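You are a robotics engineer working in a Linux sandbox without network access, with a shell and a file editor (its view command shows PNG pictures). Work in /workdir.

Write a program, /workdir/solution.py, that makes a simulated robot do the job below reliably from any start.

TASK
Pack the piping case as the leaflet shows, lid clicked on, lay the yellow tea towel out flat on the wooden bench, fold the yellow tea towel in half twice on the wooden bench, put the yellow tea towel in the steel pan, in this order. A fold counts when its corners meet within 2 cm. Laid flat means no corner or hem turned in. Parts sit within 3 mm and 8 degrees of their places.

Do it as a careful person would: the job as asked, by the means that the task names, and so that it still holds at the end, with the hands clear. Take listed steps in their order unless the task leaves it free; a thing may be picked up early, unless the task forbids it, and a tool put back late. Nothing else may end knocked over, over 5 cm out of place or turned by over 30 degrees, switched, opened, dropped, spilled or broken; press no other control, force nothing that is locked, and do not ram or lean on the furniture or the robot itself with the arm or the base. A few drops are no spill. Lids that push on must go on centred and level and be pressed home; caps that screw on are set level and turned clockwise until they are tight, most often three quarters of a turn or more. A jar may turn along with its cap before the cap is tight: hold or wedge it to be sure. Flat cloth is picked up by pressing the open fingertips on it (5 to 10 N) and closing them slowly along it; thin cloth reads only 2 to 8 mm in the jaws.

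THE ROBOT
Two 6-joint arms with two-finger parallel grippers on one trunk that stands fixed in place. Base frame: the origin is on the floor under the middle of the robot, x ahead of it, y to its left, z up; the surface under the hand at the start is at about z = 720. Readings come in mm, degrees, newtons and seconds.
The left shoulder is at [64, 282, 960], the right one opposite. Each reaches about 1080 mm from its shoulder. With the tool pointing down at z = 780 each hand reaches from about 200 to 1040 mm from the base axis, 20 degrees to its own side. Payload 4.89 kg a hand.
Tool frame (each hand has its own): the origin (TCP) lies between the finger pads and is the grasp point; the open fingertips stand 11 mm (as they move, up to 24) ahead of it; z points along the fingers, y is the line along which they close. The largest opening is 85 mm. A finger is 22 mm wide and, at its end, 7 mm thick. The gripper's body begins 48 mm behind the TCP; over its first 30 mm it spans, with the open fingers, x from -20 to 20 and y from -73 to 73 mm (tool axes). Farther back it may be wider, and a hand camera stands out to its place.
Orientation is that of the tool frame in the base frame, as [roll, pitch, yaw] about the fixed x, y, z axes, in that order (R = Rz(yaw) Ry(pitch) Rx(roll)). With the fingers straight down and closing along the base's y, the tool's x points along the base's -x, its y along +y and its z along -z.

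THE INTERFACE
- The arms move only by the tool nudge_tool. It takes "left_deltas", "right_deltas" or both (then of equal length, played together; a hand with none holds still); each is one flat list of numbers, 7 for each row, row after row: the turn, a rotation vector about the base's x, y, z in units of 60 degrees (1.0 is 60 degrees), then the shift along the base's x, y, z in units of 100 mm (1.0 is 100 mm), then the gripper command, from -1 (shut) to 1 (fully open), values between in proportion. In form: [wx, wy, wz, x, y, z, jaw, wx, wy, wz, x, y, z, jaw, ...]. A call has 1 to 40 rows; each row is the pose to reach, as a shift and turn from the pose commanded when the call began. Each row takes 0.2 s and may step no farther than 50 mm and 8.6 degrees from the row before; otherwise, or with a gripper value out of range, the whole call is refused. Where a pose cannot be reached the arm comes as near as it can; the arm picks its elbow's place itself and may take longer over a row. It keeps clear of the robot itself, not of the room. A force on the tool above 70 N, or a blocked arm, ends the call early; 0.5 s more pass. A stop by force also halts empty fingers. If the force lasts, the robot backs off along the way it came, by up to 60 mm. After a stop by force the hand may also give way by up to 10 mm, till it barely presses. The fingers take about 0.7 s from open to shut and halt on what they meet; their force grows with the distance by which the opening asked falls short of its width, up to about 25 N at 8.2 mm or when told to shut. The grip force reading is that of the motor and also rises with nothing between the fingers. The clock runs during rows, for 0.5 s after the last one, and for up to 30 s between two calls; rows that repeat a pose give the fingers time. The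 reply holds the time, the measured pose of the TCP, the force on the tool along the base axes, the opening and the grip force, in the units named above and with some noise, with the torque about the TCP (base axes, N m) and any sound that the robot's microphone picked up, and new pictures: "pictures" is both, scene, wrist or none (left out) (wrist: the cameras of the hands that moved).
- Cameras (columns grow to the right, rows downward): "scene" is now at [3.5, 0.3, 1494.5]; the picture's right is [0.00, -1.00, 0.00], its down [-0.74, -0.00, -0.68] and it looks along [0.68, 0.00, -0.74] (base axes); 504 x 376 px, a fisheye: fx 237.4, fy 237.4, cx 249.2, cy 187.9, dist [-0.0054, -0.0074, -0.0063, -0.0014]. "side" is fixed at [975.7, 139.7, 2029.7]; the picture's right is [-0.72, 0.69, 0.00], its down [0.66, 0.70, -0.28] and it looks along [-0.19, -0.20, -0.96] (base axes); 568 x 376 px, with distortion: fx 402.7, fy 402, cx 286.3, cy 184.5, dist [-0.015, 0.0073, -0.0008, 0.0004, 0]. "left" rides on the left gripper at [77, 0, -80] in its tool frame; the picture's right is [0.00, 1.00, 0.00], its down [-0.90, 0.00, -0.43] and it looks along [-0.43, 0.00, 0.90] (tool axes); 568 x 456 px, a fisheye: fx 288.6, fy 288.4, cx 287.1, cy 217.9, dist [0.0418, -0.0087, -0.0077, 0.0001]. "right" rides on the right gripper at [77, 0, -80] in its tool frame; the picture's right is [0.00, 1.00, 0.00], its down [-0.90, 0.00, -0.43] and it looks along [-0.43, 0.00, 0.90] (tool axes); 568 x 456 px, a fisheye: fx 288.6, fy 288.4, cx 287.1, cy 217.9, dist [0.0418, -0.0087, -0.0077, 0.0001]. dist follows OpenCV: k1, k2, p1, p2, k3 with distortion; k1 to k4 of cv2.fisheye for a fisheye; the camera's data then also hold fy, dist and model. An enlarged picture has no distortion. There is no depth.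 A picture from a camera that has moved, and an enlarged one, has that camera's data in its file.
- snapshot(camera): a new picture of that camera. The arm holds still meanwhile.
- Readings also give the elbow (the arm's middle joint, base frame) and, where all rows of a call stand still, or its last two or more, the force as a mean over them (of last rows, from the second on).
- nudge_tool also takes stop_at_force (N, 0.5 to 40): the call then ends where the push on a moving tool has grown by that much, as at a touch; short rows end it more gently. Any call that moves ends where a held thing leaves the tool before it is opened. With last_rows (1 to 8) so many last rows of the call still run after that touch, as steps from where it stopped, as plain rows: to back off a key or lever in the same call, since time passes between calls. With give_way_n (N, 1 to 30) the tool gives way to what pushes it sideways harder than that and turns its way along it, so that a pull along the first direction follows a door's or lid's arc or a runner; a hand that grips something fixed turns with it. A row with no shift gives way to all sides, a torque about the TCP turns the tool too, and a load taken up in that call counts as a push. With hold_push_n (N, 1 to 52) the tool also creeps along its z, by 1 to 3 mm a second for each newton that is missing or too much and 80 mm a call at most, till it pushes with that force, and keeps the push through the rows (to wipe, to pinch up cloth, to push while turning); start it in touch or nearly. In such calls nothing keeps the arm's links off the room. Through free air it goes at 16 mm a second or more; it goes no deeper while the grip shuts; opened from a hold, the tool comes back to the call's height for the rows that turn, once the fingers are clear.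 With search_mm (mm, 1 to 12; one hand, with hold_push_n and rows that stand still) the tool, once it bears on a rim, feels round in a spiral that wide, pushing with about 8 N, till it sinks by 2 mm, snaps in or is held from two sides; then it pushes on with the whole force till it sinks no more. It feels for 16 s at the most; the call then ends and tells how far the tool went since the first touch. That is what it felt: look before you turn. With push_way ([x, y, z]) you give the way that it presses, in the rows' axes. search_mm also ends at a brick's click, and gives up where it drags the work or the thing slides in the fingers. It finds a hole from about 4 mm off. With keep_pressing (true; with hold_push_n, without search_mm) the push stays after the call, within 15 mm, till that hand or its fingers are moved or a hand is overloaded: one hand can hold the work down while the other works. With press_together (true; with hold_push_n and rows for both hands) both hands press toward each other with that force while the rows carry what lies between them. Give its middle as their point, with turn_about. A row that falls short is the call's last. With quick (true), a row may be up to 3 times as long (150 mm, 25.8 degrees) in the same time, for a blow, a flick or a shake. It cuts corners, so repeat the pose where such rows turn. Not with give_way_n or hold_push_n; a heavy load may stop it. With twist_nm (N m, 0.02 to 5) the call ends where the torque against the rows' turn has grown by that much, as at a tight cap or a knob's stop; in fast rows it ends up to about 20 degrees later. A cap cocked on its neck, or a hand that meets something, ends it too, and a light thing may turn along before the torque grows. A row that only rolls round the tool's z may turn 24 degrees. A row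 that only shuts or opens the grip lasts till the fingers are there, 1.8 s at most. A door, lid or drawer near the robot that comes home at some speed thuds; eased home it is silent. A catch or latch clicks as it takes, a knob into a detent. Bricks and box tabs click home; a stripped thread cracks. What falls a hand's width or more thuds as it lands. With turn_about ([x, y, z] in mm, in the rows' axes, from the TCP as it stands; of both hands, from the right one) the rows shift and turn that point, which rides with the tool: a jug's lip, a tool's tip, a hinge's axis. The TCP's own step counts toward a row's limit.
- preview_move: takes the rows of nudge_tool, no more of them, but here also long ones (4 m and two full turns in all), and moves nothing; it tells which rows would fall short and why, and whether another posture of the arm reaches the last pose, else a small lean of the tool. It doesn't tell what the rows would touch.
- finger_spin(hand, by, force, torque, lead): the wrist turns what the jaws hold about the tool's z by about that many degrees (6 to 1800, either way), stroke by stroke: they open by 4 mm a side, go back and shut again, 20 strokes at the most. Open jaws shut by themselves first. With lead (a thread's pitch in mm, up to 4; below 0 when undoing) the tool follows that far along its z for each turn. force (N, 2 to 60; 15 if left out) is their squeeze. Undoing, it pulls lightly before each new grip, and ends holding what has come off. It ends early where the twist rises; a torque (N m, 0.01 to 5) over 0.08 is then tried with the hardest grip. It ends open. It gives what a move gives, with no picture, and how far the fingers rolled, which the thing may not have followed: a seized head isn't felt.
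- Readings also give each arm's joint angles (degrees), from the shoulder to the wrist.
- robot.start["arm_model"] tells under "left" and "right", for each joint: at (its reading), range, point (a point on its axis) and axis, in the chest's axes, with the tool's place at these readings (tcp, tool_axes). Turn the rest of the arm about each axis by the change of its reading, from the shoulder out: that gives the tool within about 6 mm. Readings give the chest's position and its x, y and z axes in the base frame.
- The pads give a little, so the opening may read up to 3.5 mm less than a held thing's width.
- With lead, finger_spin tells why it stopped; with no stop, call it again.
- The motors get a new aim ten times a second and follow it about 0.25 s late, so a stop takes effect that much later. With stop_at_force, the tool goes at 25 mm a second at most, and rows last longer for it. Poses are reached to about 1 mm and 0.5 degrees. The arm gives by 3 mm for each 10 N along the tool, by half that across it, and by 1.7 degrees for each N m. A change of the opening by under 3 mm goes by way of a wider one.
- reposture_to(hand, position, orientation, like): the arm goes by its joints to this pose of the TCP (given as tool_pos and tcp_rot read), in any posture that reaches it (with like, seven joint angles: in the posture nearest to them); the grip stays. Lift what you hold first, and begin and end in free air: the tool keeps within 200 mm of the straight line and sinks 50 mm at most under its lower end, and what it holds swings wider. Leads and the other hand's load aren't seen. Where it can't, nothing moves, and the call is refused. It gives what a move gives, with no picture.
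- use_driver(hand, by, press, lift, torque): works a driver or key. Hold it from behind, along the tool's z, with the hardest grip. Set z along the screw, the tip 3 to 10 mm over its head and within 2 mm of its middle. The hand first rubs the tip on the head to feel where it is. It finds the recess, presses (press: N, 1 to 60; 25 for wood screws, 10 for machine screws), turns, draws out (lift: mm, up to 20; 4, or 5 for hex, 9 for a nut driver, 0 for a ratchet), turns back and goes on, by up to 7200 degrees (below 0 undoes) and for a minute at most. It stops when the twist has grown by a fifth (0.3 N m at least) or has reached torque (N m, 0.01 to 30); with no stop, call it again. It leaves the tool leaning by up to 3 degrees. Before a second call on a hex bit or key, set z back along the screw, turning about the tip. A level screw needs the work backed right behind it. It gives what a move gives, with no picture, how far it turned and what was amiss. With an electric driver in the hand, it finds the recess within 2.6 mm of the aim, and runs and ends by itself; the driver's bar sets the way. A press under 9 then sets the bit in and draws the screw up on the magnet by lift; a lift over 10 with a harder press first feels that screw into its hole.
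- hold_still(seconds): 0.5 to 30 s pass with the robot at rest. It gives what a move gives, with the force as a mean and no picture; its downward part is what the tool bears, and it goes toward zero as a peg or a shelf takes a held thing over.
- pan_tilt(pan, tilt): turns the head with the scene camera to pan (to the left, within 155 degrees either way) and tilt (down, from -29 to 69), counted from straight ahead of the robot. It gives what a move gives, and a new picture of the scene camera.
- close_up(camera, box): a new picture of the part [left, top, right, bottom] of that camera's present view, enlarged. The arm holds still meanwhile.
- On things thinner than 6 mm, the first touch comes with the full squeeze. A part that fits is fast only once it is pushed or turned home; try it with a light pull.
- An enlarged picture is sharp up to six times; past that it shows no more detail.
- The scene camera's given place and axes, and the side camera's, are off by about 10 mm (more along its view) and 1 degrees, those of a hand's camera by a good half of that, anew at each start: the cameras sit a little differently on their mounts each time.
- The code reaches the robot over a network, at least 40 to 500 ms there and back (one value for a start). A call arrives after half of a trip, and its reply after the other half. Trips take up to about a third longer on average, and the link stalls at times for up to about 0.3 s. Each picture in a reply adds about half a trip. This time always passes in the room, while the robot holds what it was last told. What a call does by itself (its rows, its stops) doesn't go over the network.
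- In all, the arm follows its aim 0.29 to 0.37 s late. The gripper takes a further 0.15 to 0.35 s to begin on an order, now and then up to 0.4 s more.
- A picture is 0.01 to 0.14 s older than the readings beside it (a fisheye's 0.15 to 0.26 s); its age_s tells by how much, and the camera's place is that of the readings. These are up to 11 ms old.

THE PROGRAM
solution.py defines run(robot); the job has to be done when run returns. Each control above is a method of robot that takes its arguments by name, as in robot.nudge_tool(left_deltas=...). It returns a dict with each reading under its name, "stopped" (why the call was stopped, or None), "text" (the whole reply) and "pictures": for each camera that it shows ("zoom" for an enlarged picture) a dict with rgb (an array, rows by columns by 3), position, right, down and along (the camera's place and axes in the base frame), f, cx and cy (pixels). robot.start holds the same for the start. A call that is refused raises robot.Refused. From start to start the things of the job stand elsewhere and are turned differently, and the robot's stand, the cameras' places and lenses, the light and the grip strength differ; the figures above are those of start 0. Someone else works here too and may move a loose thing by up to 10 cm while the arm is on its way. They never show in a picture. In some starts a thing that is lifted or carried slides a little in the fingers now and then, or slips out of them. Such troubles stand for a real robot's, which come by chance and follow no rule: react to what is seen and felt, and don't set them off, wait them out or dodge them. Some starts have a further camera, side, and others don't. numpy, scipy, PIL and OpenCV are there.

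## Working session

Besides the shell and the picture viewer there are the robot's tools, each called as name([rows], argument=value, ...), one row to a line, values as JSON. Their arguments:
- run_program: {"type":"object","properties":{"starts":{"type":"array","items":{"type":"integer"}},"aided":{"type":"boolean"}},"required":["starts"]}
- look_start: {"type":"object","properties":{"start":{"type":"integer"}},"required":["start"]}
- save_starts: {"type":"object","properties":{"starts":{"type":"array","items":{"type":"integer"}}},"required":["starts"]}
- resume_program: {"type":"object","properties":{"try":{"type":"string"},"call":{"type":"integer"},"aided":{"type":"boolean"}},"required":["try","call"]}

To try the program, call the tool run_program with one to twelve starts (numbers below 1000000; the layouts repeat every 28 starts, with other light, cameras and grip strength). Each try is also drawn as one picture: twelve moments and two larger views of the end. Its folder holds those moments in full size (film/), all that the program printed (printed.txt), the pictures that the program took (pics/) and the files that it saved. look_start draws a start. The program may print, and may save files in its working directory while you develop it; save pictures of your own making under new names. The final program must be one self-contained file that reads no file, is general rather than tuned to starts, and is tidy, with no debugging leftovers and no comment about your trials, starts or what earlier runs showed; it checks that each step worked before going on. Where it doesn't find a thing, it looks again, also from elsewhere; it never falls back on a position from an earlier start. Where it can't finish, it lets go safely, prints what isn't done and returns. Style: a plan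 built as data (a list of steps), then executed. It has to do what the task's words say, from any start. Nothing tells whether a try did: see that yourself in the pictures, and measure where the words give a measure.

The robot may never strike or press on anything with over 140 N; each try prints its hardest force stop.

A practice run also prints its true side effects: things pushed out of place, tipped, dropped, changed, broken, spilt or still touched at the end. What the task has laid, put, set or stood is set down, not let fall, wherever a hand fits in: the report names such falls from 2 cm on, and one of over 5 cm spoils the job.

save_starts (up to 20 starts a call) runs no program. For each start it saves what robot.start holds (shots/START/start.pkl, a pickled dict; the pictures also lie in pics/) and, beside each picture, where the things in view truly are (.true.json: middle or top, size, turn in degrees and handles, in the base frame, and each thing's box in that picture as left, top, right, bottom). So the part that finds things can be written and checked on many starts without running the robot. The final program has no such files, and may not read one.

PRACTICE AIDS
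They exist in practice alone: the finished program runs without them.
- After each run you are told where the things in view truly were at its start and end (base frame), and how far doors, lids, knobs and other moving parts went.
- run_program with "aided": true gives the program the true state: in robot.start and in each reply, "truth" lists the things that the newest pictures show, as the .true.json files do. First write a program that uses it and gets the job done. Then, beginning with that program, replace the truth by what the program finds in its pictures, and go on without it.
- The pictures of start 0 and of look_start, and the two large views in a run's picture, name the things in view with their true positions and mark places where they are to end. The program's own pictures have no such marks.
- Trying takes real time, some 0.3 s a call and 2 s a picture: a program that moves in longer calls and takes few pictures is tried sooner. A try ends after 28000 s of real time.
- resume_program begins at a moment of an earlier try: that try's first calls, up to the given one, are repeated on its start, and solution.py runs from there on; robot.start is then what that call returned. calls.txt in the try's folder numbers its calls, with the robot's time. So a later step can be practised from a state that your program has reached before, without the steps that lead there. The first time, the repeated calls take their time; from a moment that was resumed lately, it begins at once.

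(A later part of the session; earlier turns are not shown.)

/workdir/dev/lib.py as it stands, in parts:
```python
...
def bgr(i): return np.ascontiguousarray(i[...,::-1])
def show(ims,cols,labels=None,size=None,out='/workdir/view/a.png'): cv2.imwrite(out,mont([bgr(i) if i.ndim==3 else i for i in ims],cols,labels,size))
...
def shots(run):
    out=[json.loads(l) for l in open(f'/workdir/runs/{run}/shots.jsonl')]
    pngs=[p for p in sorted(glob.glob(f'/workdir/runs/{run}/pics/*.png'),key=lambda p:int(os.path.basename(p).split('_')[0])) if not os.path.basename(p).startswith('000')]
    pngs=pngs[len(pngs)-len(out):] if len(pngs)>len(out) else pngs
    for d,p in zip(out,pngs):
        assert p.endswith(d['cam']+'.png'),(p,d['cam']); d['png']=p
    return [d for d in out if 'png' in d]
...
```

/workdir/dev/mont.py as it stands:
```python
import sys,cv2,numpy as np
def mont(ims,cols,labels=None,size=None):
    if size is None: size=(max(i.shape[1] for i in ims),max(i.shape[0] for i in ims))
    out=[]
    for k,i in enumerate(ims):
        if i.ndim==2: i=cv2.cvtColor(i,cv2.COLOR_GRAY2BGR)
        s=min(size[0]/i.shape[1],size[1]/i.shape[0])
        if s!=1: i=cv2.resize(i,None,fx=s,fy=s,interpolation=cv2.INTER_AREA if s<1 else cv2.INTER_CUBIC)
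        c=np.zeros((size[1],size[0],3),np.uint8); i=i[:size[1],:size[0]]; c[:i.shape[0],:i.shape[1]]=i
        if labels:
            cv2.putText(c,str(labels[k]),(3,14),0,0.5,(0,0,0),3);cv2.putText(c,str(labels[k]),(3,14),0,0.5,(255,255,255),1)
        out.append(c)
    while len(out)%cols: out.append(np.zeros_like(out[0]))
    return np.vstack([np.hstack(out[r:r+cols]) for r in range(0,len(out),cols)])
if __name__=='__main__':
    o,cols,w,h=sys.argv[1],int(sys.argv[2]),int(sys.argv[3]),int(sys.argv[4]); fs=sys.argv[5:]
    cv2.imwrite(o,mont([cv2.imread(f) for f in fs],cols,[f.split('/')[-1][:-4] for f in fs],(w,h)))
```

View /workdir/view/a.png

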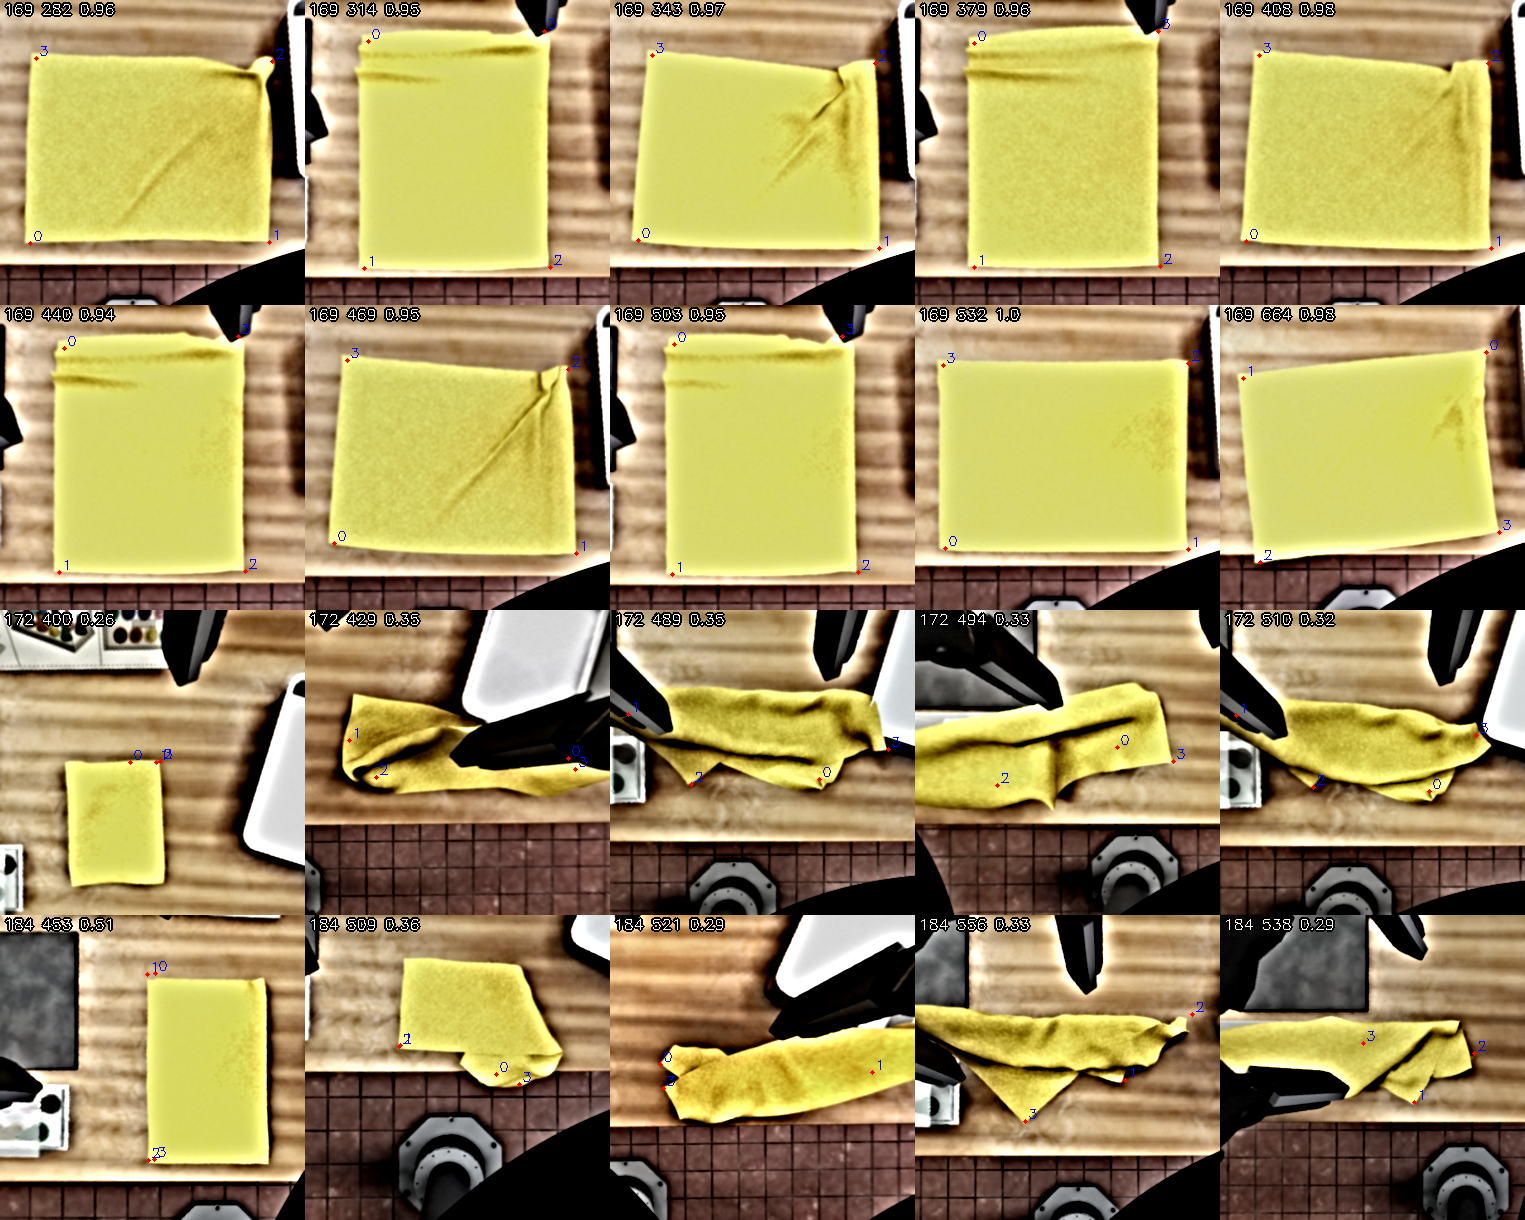

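```bash
cd /workdir; for r in 024 025 026; do python dev/folds.py $r 2>/dev/null | grep "^F2" | cut -c1-175; done; python dev/folds.py 030 | grep "^F2" | sed 's/{.*force2/force2/' | cut -c1-220; grep -h "  PINCH" runs/030_start*/log.txt | awk '{print $7}' | sort | uniq -c; python dev/folds.py 031 | cut -c1-170
```

```text
F2 112 #368    0E r2.8 r4.3 l3.9 b0 c36 t1.5 s1  [163 168 207 217 ] ord 2310 along [-8 -1 -7  0] in [16  5 26  0] gap 30 held [-8 -1 -8  0]
F2 113 #320    0E r2.4 l3.4 b1 c36 t1.5 s0  [157 179 209 215 ] ord 0123 along [ -3 -12 -17   0] in [1 6 4 0] gap 17 held [ -2 -12 -16   0]
F2 115 #334    0E r6.1 l4.4 b1 c14 t1.5 s0  [165 165 206 212 ] ord 3210 along [ 3 -6 -7  0] in [3 6 3 0] gap 18 held [ 4 -5 -7  0]
F2 118 #416    0E r3.1 l2.4 b1 c14 t1.5 s0  [164 167 204 217 ] ord 3210 along [10 -6 -5  0] in [-3 -3  7  0] gap 21 held [10 -6 -5  0]
F2 122 #293    0E l3.7 r4.6 b0 c14 t4.5 s0  [162 167 210 213 ] ord 0123 along [-1 -6 -5  0] in [1 3 2 0] gap 8 held [-1 -6 -5  0]
F2 124 #417    0E r2.1 r3.3 l4.5 b0 c14 t4.5 s0  [165 169 208 216 ] ord 0123 along [15 -4  2  0] in [-15   7  -8   0] gap 29 held [14 -4  3  0]
F2 125 #435    0E l2.3 l3.4 r4.2 b0 c14 t1.5 s0  [160 166 207 213 ] ord 0123 along [ 2 -2  1  0] in [1 7 2 0] gap 8 held [ 3 -1  1  0]
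F2 139 #370    0E r2.2 r3.9 l2.0 b4 h35  [160 170 195 215 ] ord 1023 along [-50 -50 -49   0] in [-14 -26 -15   0] gap 56 held [-51 -49 -49   0]
F2 140 #199    0E r4.1 l5.3 b4 h35  [166 166 211 212 ] ord 3120 along [ 5 -1 -4  0] in [-4 -2  0  0] gap 10 held [ 6 -1 -4  0]
F2 147 #402    0E l6.2 r4.1 b14 h35  [162 164 209 210 ] ord 2301 along [-2 -7  0  0] in [3 7 8 0] gap 11 held [-3 -7  1  0]
F2 153 #289    0E l3.9 r6.0 b4 h55  [162 167 209 217 ] ord 0123 along [ -5 -12   2   0] in [ 8  8 -1  0] gap 17 held [ -5 -12   2   0]
F2 153 #594    0E l3.3 r2.4 b4 h35  [211 222 244 348 ] ord 0312 along [ 57  74 -15   0] in [306 313  34   0] gap 324 held [ 58  75 -14   0]
F2 154 #268    0E r3.1 l5.8 b14 h55  [162 173 203 213 ] ord 3120 along [  3   0 -12   0] in [1 0 5 0] gap 17 held [  5   0 -12   0]
F2 154 #574    0E r2.1 r3.7 l2.5 b4 h55  [152 184 208 230 ] ord 0213 along [ -5  11 -24   0] in [ 5  9 44  0] gap 50 held [ -3  11 -24   0]
F2 165 #397    0E r5.2 l4.5 b4 h35  [162 167 208 209 ] ord 2301 along [-1 -9 -7  0] in [0 5 4 0] gap 11 held [-1 -9 -7  0]
     15 13
    311 7.0
      5 9
F1 169 #553 -105  r2.6 l2.4   [210 211 317 322 ] [(0, 1), (-3, 4)]
F2 169 #615    0E l2.2 l1.8 l1.9 l3.1 r1.5 r2.6   [163 168 198 221 ] ord 0123 along [-16 -22 -21   0] in [ 7  7 -2  0] gap 23 held [-16 -22 -20   0]
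F1 169 #714 -105  r2.2 l2.5   [210 212 317 322 ] [(-5, 4), (-2, 5)]
F1 171 #575 -180  l2.5 r2.7   [210 210 318 318 ] [(2, 0), (3, 2)]
F2 171 #605    0E r2.6 r5.2 l5.9   [162 167 210 215 ] ord 3210 along [-7 -7 -6  0] in [11  4  3  0] gap 17 held [-7 -8 -7  0]
F1 171 #623  146     [158 165 206 210 ] [(-2, 4), (1, -3)]
F1 172 #379  180  r5.7 l2.3   [210 213 318 321 ] [(-4, 5), (-2, 4)]
F2 172 #400    0E r3.5 l5.9   [161 165 207 212 ] ord 3210 along [-51 -52 -45   0] in [-1 -1  0  0] gap 52 held [-51 -52 -45   0]
F1 176 #506  180  r2.4 l2.8   [210 212 320 320 ] [(-3, 0), (-2, 2)]
F2 176 #527    0E r6.6 l5.4   [164 165 208 214 ] ord 3210 along [ 0 -6 -3  0] in [3 4 4 0] gap 8 held [ 1 -6 -3  0]
F1 176 #545  -38     [159 163 198 210 ] [(-1, 4), (7, -6)]
F1 184 #453  -90  r2.2 l2.8   [209 211 320 324 ] [(-12, 5), (-9, 1)]
F2 184 #509    0E r2.1 l2.5 l2.5 l2.7 l2.3   [204 212 252 278 ] ord 2130 along [ 66  67 -18   0] in [-170 -170   43    0] gap 236 held [ 70  71 -15   0]
F1 194 #523   75  r2.1 l2.3   [211 212 319 321 ] [(-1, 4), (-3, -2)]
F2 194 #548    0E r6.3 l4.8   [163 167 210 210 ] ord 1032 along [-3 -4 -5  0] in [1 0 1 0] gap 9 held [-4 -4 -5  0]
F1 194 #566  137     [162 165 193 216 ] [(-4, -4), (1, 4)]
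```

```bash
cd /workdir; grep -n "70 N\|blocked\|above" runs/031_start195/log.txt | cut -c1-200 | head -5; show(){ sed -n "/$2/,\$p" runs/031_start$1/log.txt | grep -v "snaps\|^  box\|casefit" | sed 's/ nudge//; s/ r[0-9]* / /' | grep -v "w8[45]\.[0-9] g0.[0-9] $" | cut -c1-150 | head -$3; }; show 195 "brown tip on" 40; echo; echo 179;  show 179 "teal tip on" 32; echo 183;  show 183 "green tip on" 36
```

```text
189:#165 t386 r638 nudge  r28 [902.9, -538.2, 1008.1] F[-2.6, 0.4, 1.8] w84.7 g0.0 stopped in row 26 (right hand): the force on the tool passed stops so far:1, the hardest at 70 N
===== put the brown tip on its peg
PLAN brown right 3 [ 0.  0. -1.] None None
#31 t79  r5 [602.8, -222.2, 795.2] F[0.7, 0.3, 0.1] w37.4 g0.1 
#33 t80  r1 [602.9, -222.2, 785.2] F[0.4, -0.4, -0.2] w37.4 g0.1 
#34 t83  r8 [601.8, -221.8, 745.1] F[-0.2, 0.4, -0.4] w37.4 g0.1 
#35 t86  r2 [601.8, -221.8, 745.2] F[0.04, -0.19, -0.29] w26.0 g0.0 
#36 t87  r3 [601.8, -221.8, 745.2] F[-0.17, -0.02, -0.1] w23.7 g22.6 
#37 t89  r5 [602.1, -221.8, 794.2] F[-0.9, -0.4, 0.9] w23.7 g23.0 
  inhand ([0.0, -0.5, 0.0, -0.0], 0.37) ([2.4, -0.0, -1.4, -2.5], 0.43) ([1.9, -2.3, -2.0, -0.5], 0.6)
#39 t92  r9 [411.6, -128.4, 803.5] F[1.0, -0.3, 1.2] w0.0 g17.8 
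MISSED Dropped('the tip has left the fingers')
#41 t94  r3 [411.8, -128.5, 803.5] F[-0.33, 0.01, 0.16] w32.0 g0.1 
#42 t95  r1 [411.6, -128.3, 805.6] F[-0.1, -0.5, -0.5] w32.0 g0.0 
  seated brown [ 6.2 -3.7  5.4] 0.62 1.0
MISSED Missed('the brown tip is not where it was')
  seated brown [ 3.8 -4.2  5.5] 0.67 1.0
MISSED Missed('the brown tip is not where it was')
  seated brown [ 4.  -3.8  5.4] 0.62 1.0
#165 t386  r28 [902.9, -538.2, 1008.1] F[-2.6, 0.4, 1.8] w84.7 g0.0 stopped in row 26 (right hand): the force on the tool passed stops so far:1, the h
#166 t388  r5 [917.1, -536.2, 1007.4] F[-2.5, 2.2, 3.0] w79.2 g0.4 stopped in row 4 (right hand): the force on the tool passed  stops so far:2, the ha
#167 t390  r8 [909.0, -531.6, 991.2] F[-14.7, 1.8, 4.0] w83.6 g0.0 stopped in row 6 (right hand): the force on the tool passed  stops so far:3, the ha
#168 t394  r16 [902.1, -479.8, 1021.5] F[0.1, -1.0, 0.6] w84.9 g0.0  stops so far:3, the hardest at 73 N
MISSED Missed('the brown tip is not where it was')
#170 t399  r19 [438.5, -111.3, 852.1] F[-0.1, -0.2, -0.4] w84.8 g0.1  stops so far:3, the hardest at 73 N
  seated brown [-1.4 -4.8  5.1] 0.34 1.0
#172 t404  r20 [524.3, -773.9, 1049.1] F[-0.1, 0.4, 0.0] w85.1 g0.0  stops so far:3, the hardest at 73 N
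#174 t407  r9 [760.5, -751.3, 1050.8] F[0.8, -0.4, 0.6] w85.1 g0.1  stops so far:3, the hardest at 73 N
#176 t410  r11 [760.2, -382.0, 1049.6] F[0.5, 0.3, -0.3] w85.1 g0.0  stops so far:3, the hardest at 73 N
#178 t414  r9 [521.6, -384.7, 1050.0] F[0.3, -0.4, 0.0] w84.8 g0.1  stops so far:3, the hardest at 73 N
#180 t417  r12 [519.0, -14.4, 1049.5] F[-0.1, -0.3, 0.0] w84.8 g0.1  stops so far:3, the hardest at 73 N
#182 t420  r9 [753.4, -32.7, 1050.7] F[0.1, -0.4, -0.6] w85.0 g0.2  stops so far:3, the hardest at 73 N
#184 t426  r13 [427.4, -8.1, 860.2] F[-0.3, -0.6, 0.0] w85.0 g0.1  stops so far:3, the hardest at 73 N
#186 t427  r2 [427.4, -6.0, 859.2] F[0.3, -0.1, -0.1] w84.9 g0.1  stops so far:3, the hardest at 73 N
#188 t439  r22 [493.1, -727.5, 1048.8] F[0.3, -0.4, 0.1] w84.9 g0.0  stops so far:3, the hardest at 73 N
#190 t442  r9 [731.9, -726.5, 1051.0] F[-0.3, 0.0, 0.3] w84.9 g0.2  stops so far:3, the hardest at 73 N
#192 t445  r12 [727.5, -336.1, 1048.7] F[-0.9, 0.5, -0.4] w85.3 g0.1  stops so far:3, the hardest at 73 N
#194 t448  r9 [489.5, -338.4, 1051.2] F[-0.6, -0.1, 0.4] w85.3 g0.0  stops so far:3, the hardest at 73 N
#196 t452  r12 [485.0, 32.4, 1049.2] F[-1.1, 0.0, 0.1] w85.3 g0.1  stops so far:3, the hardest at 73 N
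#198 t457  r18 [389.7, -590.8, 1130.2] F[-0.6, -0.4, 0.5] w85.3 g0.0  stops so far:3, the hardest at 73 N
#199 t461  l19 [725.5, 33.9, 1048.9] F[-0.6, -0.4, -0.6] w85.3 g0.0  stops so far:3, the hardest at 73 N

179
===== put the teal tip on its peg
TRUTH watch open 0.29 top 788.0 corners [[729, -58, 721], [646, -151, 721], [735, -236, 721], [865, -39, 721]] d01,32,03,12,02,13 [125, 236, 137, 123,
CORNERS [([881, -68], 9, 3.4), ([640, -52], 169, 7.9), ([741, -234], -79, 5.4), ([679, -209], -141, 4.2), ([705, -3], 93, 7.1), ([829, -198], -60, 5.4
  plan 10 10 4 [46, 20, 53, 33, 26] 1
SCHEME 20 {'right': ([844, -73, 721], 9)} [ 216. -170.] -120  300.0 0 {'r': [0, 0, 12, 12, 12, 0, 0, 0, 0, 0, 0, 0, 0, 0, 0]}
#153 t332  r9 [842.9, -72.4, 828.1] F[-0.7, 0.5, -0.7] w48.2 g0.0 
  shift [0. 0. 0.] 3.1 0.89 37
#155 t334  r5 [845.6, -74.0, 759.9] F[0.0, 0.4, -0.4] w48.2 g0.1 
#156 t336  r7 [844.4, -72.9, 743.7] F[0.2, 0.7, 1.1] w48.2 g0.5 stopped in row 7 (right hand): the force on the tool changed
#157 t340  r9 [844.8, -74.1, 745.5] F[0.43, 0.08, 7.31] w22.6 g35.8 
#158 t341  r1 [844.8, -74.1, 745.5] F[0.8, 0.2, 7.0] w22.6 g35.7 
  PINCH right 0 22.6 35.7 0 7.0
#159 t342  r5 [844.9, -74.1, 745.7] F[-1.1, -1.2, 2.4] w22.6 g34.9 stopped in row 2 (right hand): the force on the tool changed
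#160 t346  r10 [844.0, -73.8, 743.0] F[0.01, -0.2, 2.5] w48.3 g0.1 
#161 t348  r1 [844.0, -73.8, 743.0] F[-0.47, -0.33, 3.64] w48.3 g0.6 
#162 t350  r2 [844.0, -73.9, 741.3] F[-0.48, -0.31, 2.33] w56.4 g0.5 
#163 t351  r4 [843.9, -73.8, 765.9] F[-0.1, 0.5, -0.1] w56.4 g0.2 
#164 t353  r2 [843.7, -73.8, 760.0] F[0.0, -0.3, -0.2] w44.4 g0.0 
#165 t356  r7 [844.7, -73.1, 743.9] F[-0.2, -0.1, 1.1] w44.4 g0.0 stopped in row 7 (right hand): the force on the tool changed
#166 t359  r8 [844.8, -73.1, 745.6] F[0.27, 1.36, 6.18] w22.9 g34.0 
#167 t360  r1 [844.8, -73.1, 745.6] F[1.1, 0.7, 6.1] w22.9 g34.6 
  PINCH right 1 22.9 34.6 -1 7.0
#168 t361  r5 [844.8, -73.0, 745.8] F[0.3, 0.6, 2.1] w22.9 g34.3 stopped in row 3 (right hand): the force on the tool changed
#169 t366  r10 [844.5, -74.2, 743.5] F[-0.08, 0.22, 2.51] w44.3 g0.1 
#170 t367  r1 [844.5, -74.2, 743.5] F[-0.18, 0.55, 2.29] w44.3 g0.3 
#171 t369  r2 [844.3, -74.4, 742.4] F[-0.22, -0.3, 1.32] w52.1 g0.7 
#172 t371  r4 [844.5, -74.3, 768.1] F[0.4, -0.1, 1.0] w52.1 g0.1 
#173 t372  r2 [843.9, -72.7, 759.6] F[0.5, 0.6, 0.7] w40.2 g0.1 
#174 t374  r7 [844.4, -73.2, 744.3] F[0.8, 0.2, 0.7] w40.2 g0.6 stopped in row 7 (right hand): the force on the tool changed
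#175 t377  r7 [845.0, -73.5, 745.8] F[-0.26, 0.25, 4.76] w22.6 g34.5 
#176 t378  r1 [845.0, -73.5, 745.9] F[-0.3, 0.0, 4.5] w22.6 g35.2 
  PINCH right 2 22.6 35.2 -2 7.0
183
===== put the green tip on its peg
#147 t298  l12 [390.0, 590.4, 1131.5] F[-0.1, 0.6, -0.1] w32.2 g0.1 
TRUTH watch open 0.26 top 791.0 corners [[720, 100, 722], [669, 11, 742], [715, -3, 746], [849, 156, 721]] d01,32,03,12,02,13 [105, 209, 141, 48, 106,
CORNERS [([859, 174], 32, 4.5), ([639, 68], -164, 8.8), ([887, 55], -21, 8.0), ([733, -44], -98, 6.6), ([659, 31], 44, 8.0), ([672, 130], 121, 7.6), (
  plan 13 13 4 [24, 26, 29, 53, 156] 1
SCHEME 24 {'left': ([794, 132, 721], 32)} [173. 258.] 120  300.0 0 {'l': [0, 12, 24, 12, 12, 0, 0, 0, 0, 0, 0, 0, 0, 0]}
#198 t408  l11 [793.7, 132.0, 826.6] F[-0.8, 0.3, -0.3] w48.1 g0.1 
  shift [4. 8. 0.] 3.3 0.82 44
#200 t411  l5 [798.5, 139.5, 760.9] F[0.1, 0.1, -0.4] w48.1 g0.2 
#201 t413  l7 [798.4, 141.1, 742.5] F[-1.6, -0.5, 1.3] w48.1 g0.1 stopped in row 7 (left hand): the force on the tool changed 
#202 t418  l9 [798.5, 139.3, 745.5] F[0.57, -1.34, 7.63] w23.2 g22.7 
#203 t419  l1 [798.5, 139.3, 745.5] F[0.0, -1.0, 7.4] w23.2 g22.4 
  PINCH left 0 23.2 22.4 0 7.0
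#204 t420  l5 [798.5, 139.6, 745.7] F[0.3, -1.2, 1.4] w23.2 g22.8 stopped in row 3 (left hand): the force on the tool changed 
#205 t424  l10 [798.0, 140.5, 742.3] F[-0.19, -0.45, 2.23] w48.6 g0.0 
#206 t425  l1 [798.0, 140.5, 742.3] F[-0.69, 0.23, 4.28] w48.6 g0.1 
#207 t427  l2 [798.3, 140.4, 741.5] F[-0.23, 0.12, 1.06] w56.9 g0.0 
#208 t428  l4 [798.0, 140.3, 765.6] F[0.7, 0.7, 0.6] w56.9 g0.1 
#209 t430  l2 [798.4, 140.3, 760.6] F[0.2, 0.4, 0.0] w43.5 g0.0 
#210 t433  l7 [798.6, 140.2, 743.4] F[-1.2, 0.6, 1.6] w43.5 g0.0 stopped in row 7 (left hand): the force on the tool changed 
#211 t437  l8 [797.7, 139.9, 745.2] F[0.66, -0.83, 5.57] w23.2 g22.7 
#212 t438  l1 [797.7, 139.9, 745.2] F[0.2, -0.4, 5.2] w23.2 g22.8 
  PINCH left 1 23.2 22.8 -1 7.0
#213 t439  l5 [797.9, 139.7, 745.4] F[-0.8, -0.9, 1.5] w23.2 g22.1 stopped in row 2 (left hand): the force on the tool changed 
#214 t444  l10 [797.2, 140.7, 743.6] F[-0.41, 0.32, 2.81] w44.1 g0.0 
#215 t445  l1 [797.2, 140.7, 743.6] F[-0.35, 0.5, 2.58] w44.1 g0.0 
#216 t446  l2 [797.3, 140.7, 742.4] F[0.02, 0.07, 1.01] w52.2 g0.2 
#217 t448  l4 [797.5, 139.8, 767.2] F[-0.2, 0.3, 0.4] w52.2 g0.1 
#218 t450  l2 [798.0, 140.4, 759.6] F[0.1, -0.2, -0.3] w39.8 g0.1 
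#219 t452  l7 [798.2, 141.0, 743.7] F[0.2, 0.1, 2.3] w40.3 g0.1 stopped in row 7 (left hand): the force on the tool changed 
#220 t456  l7 [797.9, 139.7, 745.4] F[0.59, -0.27, 4.65] w23.7 g21.2 
#221 t457  l1 [797.9, 139.7, 745.4] F[0.8, -1.4, 3.8] w23.7 g21.4 
  PINCH left 2 23.7 21.4 -2 7.0
#222 t464  l31 [649.1, 267.7, 1326.1] F[-0.2, 0.2, -0.43] w23.2 g20.2 
  plan 81 74 8 [41, 33, 51, 74] 1
SCHEME 33 {} [173. -72.] 30  20.0 0 {'l': [0, 12, 12, 12, 12, 12, 12, 12, 0, 0, 0, 0, 0, 0]}
```

```bash
cd /workdir; for r in 031_start172 030_start139; do sed -n '/in half again/,/FOLD?/p' runs/$r/log.txt | grep -v "w48\|snaps" | sed 's/ nudge//; s/ r[0-9]* / /; s/F\[[^]]*\]//g' | cut -c1-210 | grep -v "^#.* [lr][0-9]* \[[^]]*\] *w[0-9.]* g[0-9.]* *$" | head -16; done; for f in runs/03[01]_start*/log.txt; do awk -v f=$f '/^=====/{st=$0} /^SCHEME/{s=1;next} /^  plan/{if(s) print f, st, $0} /^TRUTH watch|^TROUBLE|^FAILED/{s=0}' $f; done | cut -c6-130 | grep -v "flat\|tip on"
```

```text
===== fold the towel in half again
  plan 1546 1009 5 [224, 258, 251, 290, 258] 1
SCHEME 224 {'right': ([797, -193, 721], 2), 'left': ([640, -197, 721], 182)} [29. -8.] 0 edge 9.0 157 {'l': [10, 12, 12, 12, 12, 12, 12, 12, 29, 29, 29, 29, 40], 'r': [20, 24, 24, 24, 24, 24, 24, 24, 49, 49, 49
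  shift [ 2. -2.  0.] 1.9 1.0 218
  PINCH right 0 3.5 25.3 0 11.0
  PINCH left 0 5.9 19.8 0 11.0
  plan 774 499 30 [492] 0
TRUTH laid open 0.23 top 764.0 corners [[842, -192, 721], [843, -237, 721], [844, -244, 722], [845, -243, 724]] d01,32,03,12,02,13 [45, 2, 51, 7, 52, 7]
  tips [[654, -117, 743], [795, -113, 742]]
  box (215.0, 275.0, 40.0) 0.84 white
  box (194.0, 106.0, 57.0) 0.84 pale
TRUTH watch open 0.26 top 743.0 corners [[842, -192, 721], [843, -237, 721], [844, -244, 722], [844, -243, 724]] d01,32,03,12,02,13 [45, 2, 51, 7, 52, 7]
FOLD? [161. 165. 207. 212.] [ 5.9  6.5 -1.4  6.8]
===== fold the towel in half again
VARY b4 h35
  plan 2378 1318 6 [122, 131, 152, 149] 2
SCHEME 122 {'right': ([480, -456, 721], -86), 'left': ([469, -301, 721], 94)} [54. 32.] 0 edge 9.0 155 {'l': [10, 12, 12, 24, 36, 36, 48, 48, 48, 49, 49], 'r': [0, 0, 0, 12, 24, 24, 48, 48, 48, 48, 48]}
  shift [-2. -4.  0.] 3.8 0.82 183
  PINCH right 0 2.2 23.0 0 13
#345 t826  r5 [480.1, -455.3, 746.6]  w2.2 g23.2 stopped in row 1 (right hand): the force on the tool changed
#351 t838  r7 [482.0, -455.9, 743.6]  w52.6 g1.0 stopped in row 7 (right hand): the force on the tool changed
  PINCH right 1 3.9 34.0 1 13
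  PINCH left 0 2.0 33.3 0 13
  plan 1190 675 8 [125, 141, 139] 1
TRUTH laid open 0.23 top 772.0 corners [[334, -520, 721], [332, -507, 723], [334, -509, 721], [383, -494, 721]] d01,32,03,12,02,13 [13, 51, 55, 3, 11, 53]
  tips [[471, -336, 744], [470, -482, 742]]
  box (215.0, 275.0, 40.0) 0.72 white
  box (194.0, 106.0, 57.0) 0.87 pale
TRUTH watch open 0.25 top 761.0 corners [[333, -520, 721], [333, -508, 723], [334, -509, 721], [383, -494, 721]] d01,32,03,12,02,13 [12, 51, 56, 2, 11, 52]
030_start139/log.txt ===== fold the towel in half again   plan 1190 675 8 [125, 141, 139] 1
030_start153/log.txt ===== put the towel in the pan   plan 2 2 1 [7] 0
030_start154/log.txt ===== put the towel in the pan   plan 2 2 1 [5, 13] 0
031_start172/log.txt ===== fold the towel in half again   plan 774 499 30 [492] 0
031_start176/log.txt ===== fold the towel in half again   plan 665 486 7 [305, 317, 305, 317] 1
```

```bash
cd /workdir; grep -n "stops so far" runs/031_start195/log.txt | grep stopped | cut -c1-110 | head -12; python - <<'E'
exec(open('/workdir/dev/lib.py').read())
ims=[];labs=[]
for run,ns in (('031_start189',(93,107)),('031_start195',(44,164,169)),):
    S=shots(run)
    for n in ns:
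        d=[d for d in S if d['n']<=n][-1]; ims.append(bgr(cv2.imread(d['png']))); labs.append(run[9:]+' '+str(d['n']))
ims.append(bgr(cv2.imread('/workdir/shots/27/pics/'+[f for f in os.listdir('/workdir/shots/27/pics') if f.endswith('scene.png')][0])))
labs.append('scene')
show(ims,3,labs,(568,456))
E
cat src/c_body.py | sed -n 1,123p
```

```text
189:#165 t386 r638 nudge  r28 [902.9, -538.2, 1008.1] F[-2.6, 0.4, 1.8] w84.7 g0.0 stopped in row 26 (right ha
190:#166 t388 r640 nudge  r5 [917.1, -536.2, 1007.4] F[-2.5, 2.2, 3.0] w79.2 g0.4 stopped in row 4 (right hand
191:#167 t390 r643 nudge  r8 [909.0, -531.6, 991.2] F[-14.7, 1.8, 4.0] w83.6 g0.0 stopped in row 6 (right hand
250:#220 t517 r843 nudge  r28 [918.5, -526.7, 1008.5] F[-3.6, 0.3, 1.9] w80.2 g0.0 stopped in row 27 (right ha
251:#221 t519 r845 nudge  r8 [912.7, -527.8, 995.6] F[-3.0, 1.1, 0.8] w84.6 g0.1 stopped in row 5 (right hand)
310:#274 t643 r1035 nudge  r28 [906.1, -523.6, 1009.2] F[1.3, 0.0, 0.1] w85.1 g0.0 stopped in row 26 (right ha
311:#275 t645 r1036 nudge  r8 [906.8, -525.2, 994.1] F[-11.9, 1.5, 2.2] w83.6 g0.0 stopped in row 6 (right han
336:#296 t694 r1119 nudge  r28 [909.9, -519.2, 1012.3] F[-0.1, 1.5, 1.0] w85.1 g0.0 stopped in row 26 (right h
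337:#297 t696 r1122 nudge  r8 [914.3, -517.9, 1003.0] F[-4.4, 0.7, 3.9] w85.1 g0.0 stopped in row 5 (right han
420:#370 t870 r1390 nudge  r28 [917.2, -520.9, 1010.1] F[-2.6, 0.5, 6.1] w80.9 g0.5 stopped in row 27 (right h
421:#371 t872 r1392 nudge  r8 [904.0, -529.8, 980.7] F[-4.9, 0.2, -2.3] w85.1 g0.1 stopped in row 6 (right han
422:#372 t875 r1396 nudge  r17 [914.0, -519.4, 993.3] F[-3.1, -0.5, 2.0] w85.1 g0.0 stopped in row 8 (right ha
# ---------------------------------------------------------------- keeping clear of things

@dataclass
class Box:
    pose: Pose
    size: np.ndarray

    @staticmethod
    def standing(xy, yaw, size, floor):
        return Box(Pose(at_height(xy, floor + size[2] / 2), turn(UP, yaw)), np.array(size, float))

    @property
    def yaw(self):
        return bearing(self.pose.r[:, 0])

    @property
    def top(self):
        return self.pose.p[2] + self.size[2] / 2

    def distance(self, points):
        """Signed distance of points from the box."""
        beyond = np.abs(self.pose.to_local(points)) - self.size / 2
        return np.linalg.norm(np.maximum(beyond, 0), axis=-1) + np.minimum(beyond.max(-1), 0)

    def plan_distance(self, points):
        """Signed distance from the box's outline, seen from above."""
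        beyond = np.abs((np.asarray(points)[..., :2] - self.pose.p[:2]) @ self.pose.r[:2, :2]) - self.size[:2] / 2
        return np.linalg.norm(np.maximum(beyond, 0), axis=-1) + np.minimum(beyond.max(-1), 0)

    def corners(self, margin=0.0):
        signs = np.array([[x, y, z] for x in (-1, 1) for y in (-1, 1) for z in (-1, 1)])
        return self.pose.to_base(signs * (self.size / 2 + margin))

    def outline(self, z=None):
        signs = np.array([[1, 1, 1], [-1, 1, 1], [-1, -1, 1], [1, -1, 1]])
        corners = self.pose.to_base(signs * self.size / 2)
        if z is not None:
            corners[:, 2] = z
        return corners


class Tray(Box):
    """A box that is open at the top."""

    def distance(self, points):
        return np.maximum(super().distance(points), -self.plan_distance(points) - 10)


@dataclass
class Cone:
    """A round thing, straight up to its shoulder and tapering from there; the pose is that of its foot."""

    pose: Pose
    radius: float
    shoulder: float
    height: float
    nose: float

    @property
    def axis(self):
        return self.pose.r[:, 2]

    @property
    def middle(self):
        return self.pose.advanced(self.height / 2).p

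    def distance(self, points):
        local = self.pose.to_local(points)
        aside, along = np.hypot(local[..., 0], local[..., 1]) - self.radius, local[..., 2]
        slope = math.atan2(self.radius - self.nose, self.height - self.shoulder)
        aside = np.maximum(aside, aside * math.cos(slope) + (along - self.shoulder) * math.sin(slope))
        along = np.maximum(-along, along - self.height)
        return np.hypot(np.maximum(aside, 0), np.maximum(along, 0)) + np.minimum(np.maximum(aside, along), 0)

    def plan_distance(self, points):
        spread = self.radius + self.height / 4 * np.linalg.norm(self.axis[:2])
        return np.linalg.norm(np.asarray(points)[..., :2] - self.middle[:2], axis=-1) - spread

    def corners(self, margin=0.0):
        return self.pose.to_base(np.vstack([circle(self.radius + margin, -margin), circle(self.radius + margin, self.shoulder),
                                            circle(self.nose + margin, self.height + margin, 12)]))


LINK_RADIUS = 44.0


def hand_spheres(opening):
    """The gripper and its camera as rows of x, y, z, radius in the tool frame."""
    end, half = finger_reach(opening), opening / 2
    finger = [(x, half + 3.5, end - 4.5, 4.5) for x in (-7, 0, 7)]
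    finger += [(x, half + y, end - back, r) for x in (-6, 6) for y, back, r in ((5, 16, 5.5), (6, 29, 6.5))]
    finger += [(0, half + 9, end - 45, 12), (0, 22 + 0.8 * half, end - 62, 16), (0, 41 + 0.36 * half, -70, 20),
               (0, 14, -72, 23), (22, 18, -94, 24), (-22, 18, -94, 24)]
    camera = [(80, 9, -88, 19), (80, -9, -88, 19), (52, 0, -104, 16)]
    stem = [(0, 0, -108, 38), (0, 0, -140, 39), (0, 0, -172, 40), (0, 0, -205, 42)]
    return np.array(finger + [(x, -y, z, r) for x, y, z, r in finger] + camera + stem, float)


def body_spheres(arm, poses, opening, load=()):
    """Centres (poses, spheres, 3) and radii of a whole arm; `load` holds spheres that ride with the tool."""
    p, r = stacked(poses)
    riding = np.vstack([hand_spheres(opening), np.reshape(load, (-1, 4))])
    centres, radii = [np.einsum("nij,sj->nsi", r, riding[:, :3]) + p[:, None]], [riding[:, 3]]
    places = arm.solve(p, r)[2]
    for first, last, shares, radius in ((0, 1, np.linspace(0, 1, 7), 66), (2, 3, np.linspace(0, 1, 9), 50),
                                        (3, 4, (0.4, 0.8, 1.15), 46), (4, 5, (0.5, 1.0, 1.2), 46)):
        for share in shares:
            centres.append(places[:, None, first] * (1 - share) + places[:, None, last] * share)
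            radii.append([radius])
    return np.concatenate(centres, 1), np.concatenate(radii)


def least_distances(radii, other_radii):
    """How far apart the centres of each two spheres of the arms have to be; the robot keeps its links farther off."""
    return radii[:, None] + other_radii + 15.0 * (np.maximum(radii[:, None], other_radii) > LINK_RADIUS)


def gap_between(first, second):
    """For each pose, the least gap between two sets of spheres, leaving out the small ones."""
    (a, ra), (b, rb) = first, second
    a, ra, b, rb = a[:, ra > 6], ra[ra > 6], b[:, rb > 6], rb[rb > 6]
    squares = np.sum(a * a, 2)[:, :, None] + np.sum(b * b, 2)[:, None] - 2 * a @ b.transpose(0, 2, 1)
    return (np.sqrt(np.maximum(squares, 0)) - least_distances(ra, rb)).min((1, 2))
```

View /workdir/view/a.png

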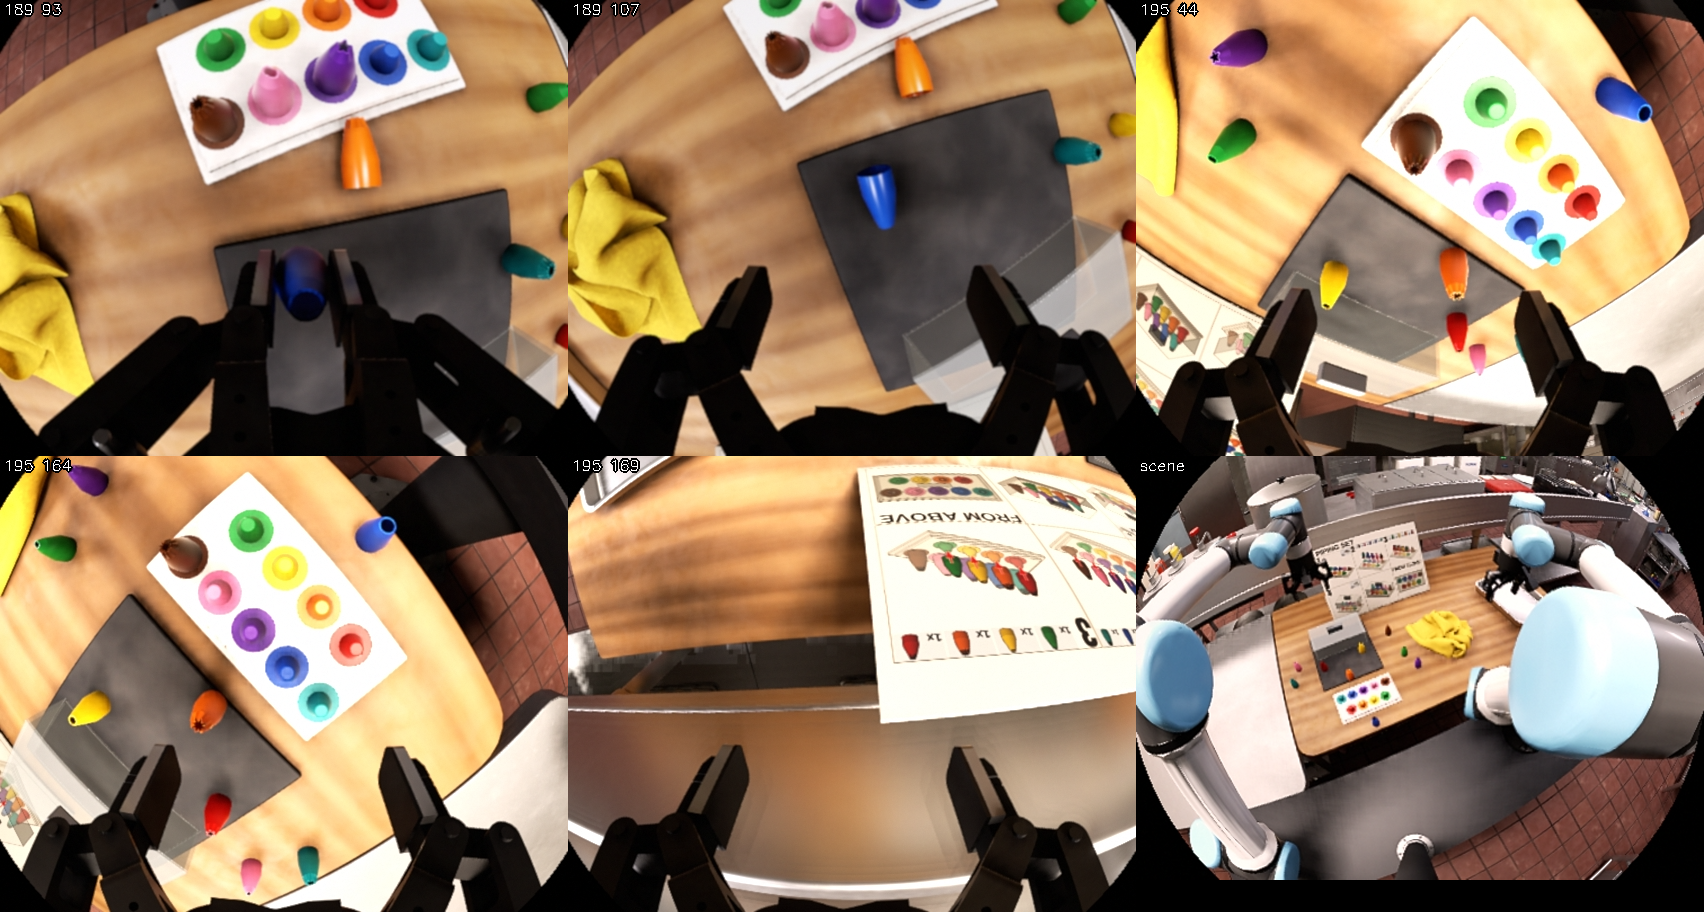

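```bash
cd /workdir; cat dev/t_kin.py; cat dev/kinall.sh; cat dev/truth.py; python - <<'E'
exec(open('/workdir/dev/lib.py').read())
S=shots('031_start189'); d=[d for d in S if d['n']<=107][-1]
for k,t in d['truth'].items():
    if 'blue' in k or 'lid' in k or 'bench' in k: print(k,{a:b for a,b in t.items() if a not in('box','name')})
E
```

```text
"""offline kinematic test of the towel pipeline with ideal cloth: python dev/t_kin.py N..."""
import sys
VERB='-v' in sys.argv
OUT=[]
V=dict(back=12,hem=45,lean1=50,lean2=48,force2=8.4,step=5.5,open=64,force4=8)
def log(*a):
    OUT.append(' '.join(map(str,a)))
    if VERB: print(*a)
exec(open('/workdir/dev/lib.py').read())
np.set_printoptions(suppress=True,linewidth=200,precision=1)
class KinRobot:
    def __init__(s,n):
        s.start=start(n); s.r=dict(s.start); s.time=0; s.rig=None; s.mingap=999; s.minclear=999; s.layers=0
    def nudge_tool(s,pictures=None,**kw):
        rig=s.rig; r=dict(s.r); tr={}
        for h in HANDS:
            if h+'_deltas' not in kw: continue
            D=np.reshape(kw[h+'_deltas'],(-1,7)); P=rig.pose(h)
            st=np.diff(np.vstack([np.zeros(7),D]),axis=0)
            assert np.linalg.norm(st[:,3:6],axis=1).max()<=.5001 and max(np.linalg.norm(turn_between(rotation(a*60),rotation(b*60))) for a,b in zip(np.vstack([np.zeros(3),D[:-1,:3]]),D[:,:3]))<=8.6,('step',st)
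            tr[h]=[Pose(P.p+d[3:6]*100,rotation(d[:3]*60)@P.r) for d in D]
            if 'stop_at_force' in kw:
                if len([k for k in kw if 'deltas' in k])==2: pass
                else: tr[h]=[q for q in tr[h] if q.advanced(finger_reach(rig.opening[h])).p[2]-11*abs(q.r[2,0])>720] or [P]
        if len(tr)==2 and 'stop_at_force' in kw:
            ok=[k for k in range(len(tr['left'])) if dist(tr['left'][k].advanced(24).p,tr['right'][k].advanced(24).p)<=s.span] or [0]
            tr={h:tr[h][:ok[-1]+1] for h in tr}
        for h in tr:
            J,f,_=rig.arms[h].solve(*stacked(tr[h])); a=rig.arms[h]
            if not ((J>=a.low-[3,3,9,4,8,3])&(J<=a.high+[3,3,9,4,8,3])).all(): log('!! unreachable row',h,np.round(J[~f][0]))
            c=rig.clearance(h,tr[h],ignore=('bench','towel')).min(); s.minclear=min(s.minclear,c)
            if c<6: log('!! close',h,round(c),[n for n in rig.things if n!='towel' and rig.clearance(h,tr[h],ignore=('bench','towel',n)).min()>c+.1],len(tr[h]),np.round(tr[h][-1].p),rig.spread(h))
            Q=tr[h][-1]; w=(np.reshape(kw[h+'_deltas'],(-1,7))[-1,6]+1)*42.5
            r[h+'_tool_pos']=Q.p.tolist(); r[h+'_tcp_rot']=Rotation.from_matrix(Q.r).as_euler('xyz',degrees=True).tolist(); r[h+'_gripper_width']=max(w,{0:2.4,1:4.,2:9.}[s.layers]); r[h+'_finger_force']=25.
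        g=rig.arm_gap(tr); s.mingap=min(s.mingap,g.min())
        if g.min()<9:
            import traceback; log('!! gap',round(g.min()),int(g.argmin()),len(g),[f.name for f in traceback.extract_stack()[-7:-2]])
        pass; s.time+=.2*len(next(iter(tr.values())))+.8
        r['stopped']=None; r['text']=''; s.r=r; return r
def mkscene(n):
    rb=KinRobot(n); rig=Rig(rb); rb.rig=rig; sc=Scene(rig); T=truth(n); B=T['wooden bench']; yaw=B['yaw']-90; yaw=wrap(yaw,180) if abs(wrap(yaw,180))<44 else 45
    sc.bench=Box.standing(B['top'],yaw,BENCH,719); F=level_frame(at_height(B['top'],720)-heading(yaw)*347.5,yaw)
    t=T['piping case']; sc.things['case']=Box.standing(t['centre'],t['yaw'],CASE,720); sc.set_lid(level_frame(at_height(t['centre'],783),t['yaw']))
    t=T['towel pan']; b=Box.standing(t['top'],t['yaw'],PAN,720); sc.things['pan']=Tray(b.pose,b.size)
    sc.things['board']=Box.standing(F.to_base([314,335,0]),yaw,BOARD,720)
    foot=level_frame(F.to_base([448,70,0]),yaw); face=foot.r@turn([0,1,0],27); sl=265/math.cos(math.radians(27))
    sc.things['leaflet']=Box(Pose(foot.p+face@[10,0,sl/2],face),np.array([20.,480,sl])); sc.things["leaflet's back"]=Box.standing(foot.to_base([158,0,0]),yaw,(70,480,265),720)
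    for nm,sd in (('fl',1),('fr',-1)): sc.things[nm]=Box.standing(sc.bench.pose.to_base([0,sd*1005,0]),yaw,(855,800,50),720)
    for h in HANDS:
        Q=rig.resting_pose(h); rb.r[h+'_tool_pos']=Q.p.tolist(); rb.r[h+'_tcp_rot']=Rotation.from_matrix(Q.r).as_euler('xyz',degrees=True).tolist()
    rig.reading=rb.r
    return rb,rig,sc,T
def mkcloth(sc,polys):
    sh=sc.area(2.0); sh.frame.p[2]=722; m=np.zeros(sh.shape,np.uint8)
    for P in polys: cv2.fillPoly(m,[np.int32(sh.to_pixels(np.array(P))*16)],1,shift=4)
    sc.things['towel']=Cloth(sh,m>0,np.ones(sh.shape,bool),[]); return sc.things['towel']
Cloth.roughness=Cloth.bluntness=lambda *a:1.0
ClothHands.holds_all=lambda *a:True; Folder.pan_has_moved=lambda *a:"-M" in sys.argv
Cloth.edge_on_top=lambda s,c:0.006*((c.point[1]>s.middle[1])==('-L' in sys.argv))
def trial(n):
    rb,rig,sc,T=mkscene(n); H=ClothHands(rig,sc); sp=Spreader(H); fo=Folder(H); state={}
    t=T['yellow tea towel']; c=at_height(t['centre'],722); A=at_height(t['own_corners'][3],722); fr=level_frame(A,bearing(c-A))
    state['polys']=[c+circle(95),fr.to_base([(0,0,0),(90,90,0),(90,-90,0)])]; mkcloth(sc,state['polys'])
    rig.look=lambda cam:'view'; sc.find_towel=lambda v:mkcloth(sc,state['polys']); sc.find_pan=lambda v:True
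    H.displacement=lambda *a:np.zeros(3)
    ost=H.stretch
    def stretch(l): rb.span=470 if l>460 else (384 if H.span>300 else 281); ost(l)
    H.stretch=stretch; olay=H.lay
    def lay(s,speed):
        olay(s,speed); F=s.lay.frame; d=s.hang.drop
        rect=lambda a,b,w:F.to_base([(a,-w/2,0),(b,-w/2,0),(b,w/2,0),(a,w/2,0)])
        if d>450: P=[F.to_base([(0,0,0),(70,70,0),(350,90,0),(350,-90,0),(70,-70,0)])]
        elif d>340: P=[rect(0,418 if s.lay.height<10 else 300,318)]
        elif d==261: P=[rect(0,318 if s.lay.height<10 else 230,418)]
        elif d==232: P=[F.to_base([(0,69*k,0),(225,240*k,0),(225,-230*k,0)]) for k in (1,-1)]
        elif len(s.hang.holds)==2: P=[rect(0,d+15,318 if d>180 else 210)]
        else: P=[sc.things['pan'].pose.to_base([(-75,-100,0),(75,-100,0),(75,100,0),(-75,100,0)])]
        state['polys']=P
    H.lay=lay; t0=time.time(); res='OK'
    try:
        for f in (sp.lay_flat,fo.fold_once,fo.fold_twice,fo.put_in_pan): log('==',f.__name__); rb.layers={'fold_twice':1,'put_in_pan':2}.get(f.__name__,0); f()
    except Failed as e: res=repr(e)+' in '+f.__name__
    except Exception:
        import traceback; res=traceback.format_exc()[-500:]
    return f'{n} {res} cpu{time.time()-t0:.0f} move{rb.time:.0f} gap{rb.mingap:.0f} clear{rb.minclear:.0f} costs {[l.split()[1] for l in OUT if l.startswith("SCHEME")]} {[l for l in OUT if l.startswith(("TROUBLE","!!"))][:2]}'
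for n in [int(a) for a in sys.argv[1:] if a.isdigit()]:
    OUT.clear(); print(trial(n),flush=True); open(f'/tmp/kin{n}.txt','w').write('\n'.join(OUT))
#!/bin/bash
# usage: [OPT=-L] kinall.sh N...
export OMP_NUM_THREADS=1 OPENBLAS_NUM_THREADS=1
cd /workdir; printf '%s\n' "$@" | xargs -P2 -n1 timeout 150 python dev/t_kin.py $OPT 2>&1 | tr -d "'," | cut -c1-260 | sort -n
import json,glob,pickle
def truth(s):
    T={}
    for f in glob.glob(f'/workdir/shots/{s}/pics/*.true.json'):
        for t in json.load(open(f))['things']: T[t['name']]=t
    return T
def start(s): return pickle.load(open(f'/workdir/shots/{s}/start.pkl','rb'))
blue piping tip {'centre': [463.0, 600.0, 738.0], 'size': [24.0, 24.0, 43.0], 'yaw': 120.0, 'tilt': 102, 'foot_top_z': [718.0, 759.0]}
case lid {'centre': [515.0, 767.0, 769.0], 'size': [194.0, 106.0, 83.0], 'yaw': 148.0, 'tilt': 0, 'foot_top_z': [728.0, 811.0]}
wooden bench {'top': [750.0, 481.0, 720.0], 'size': [1180.0, 675.0], 'yaw': 135.0}
```

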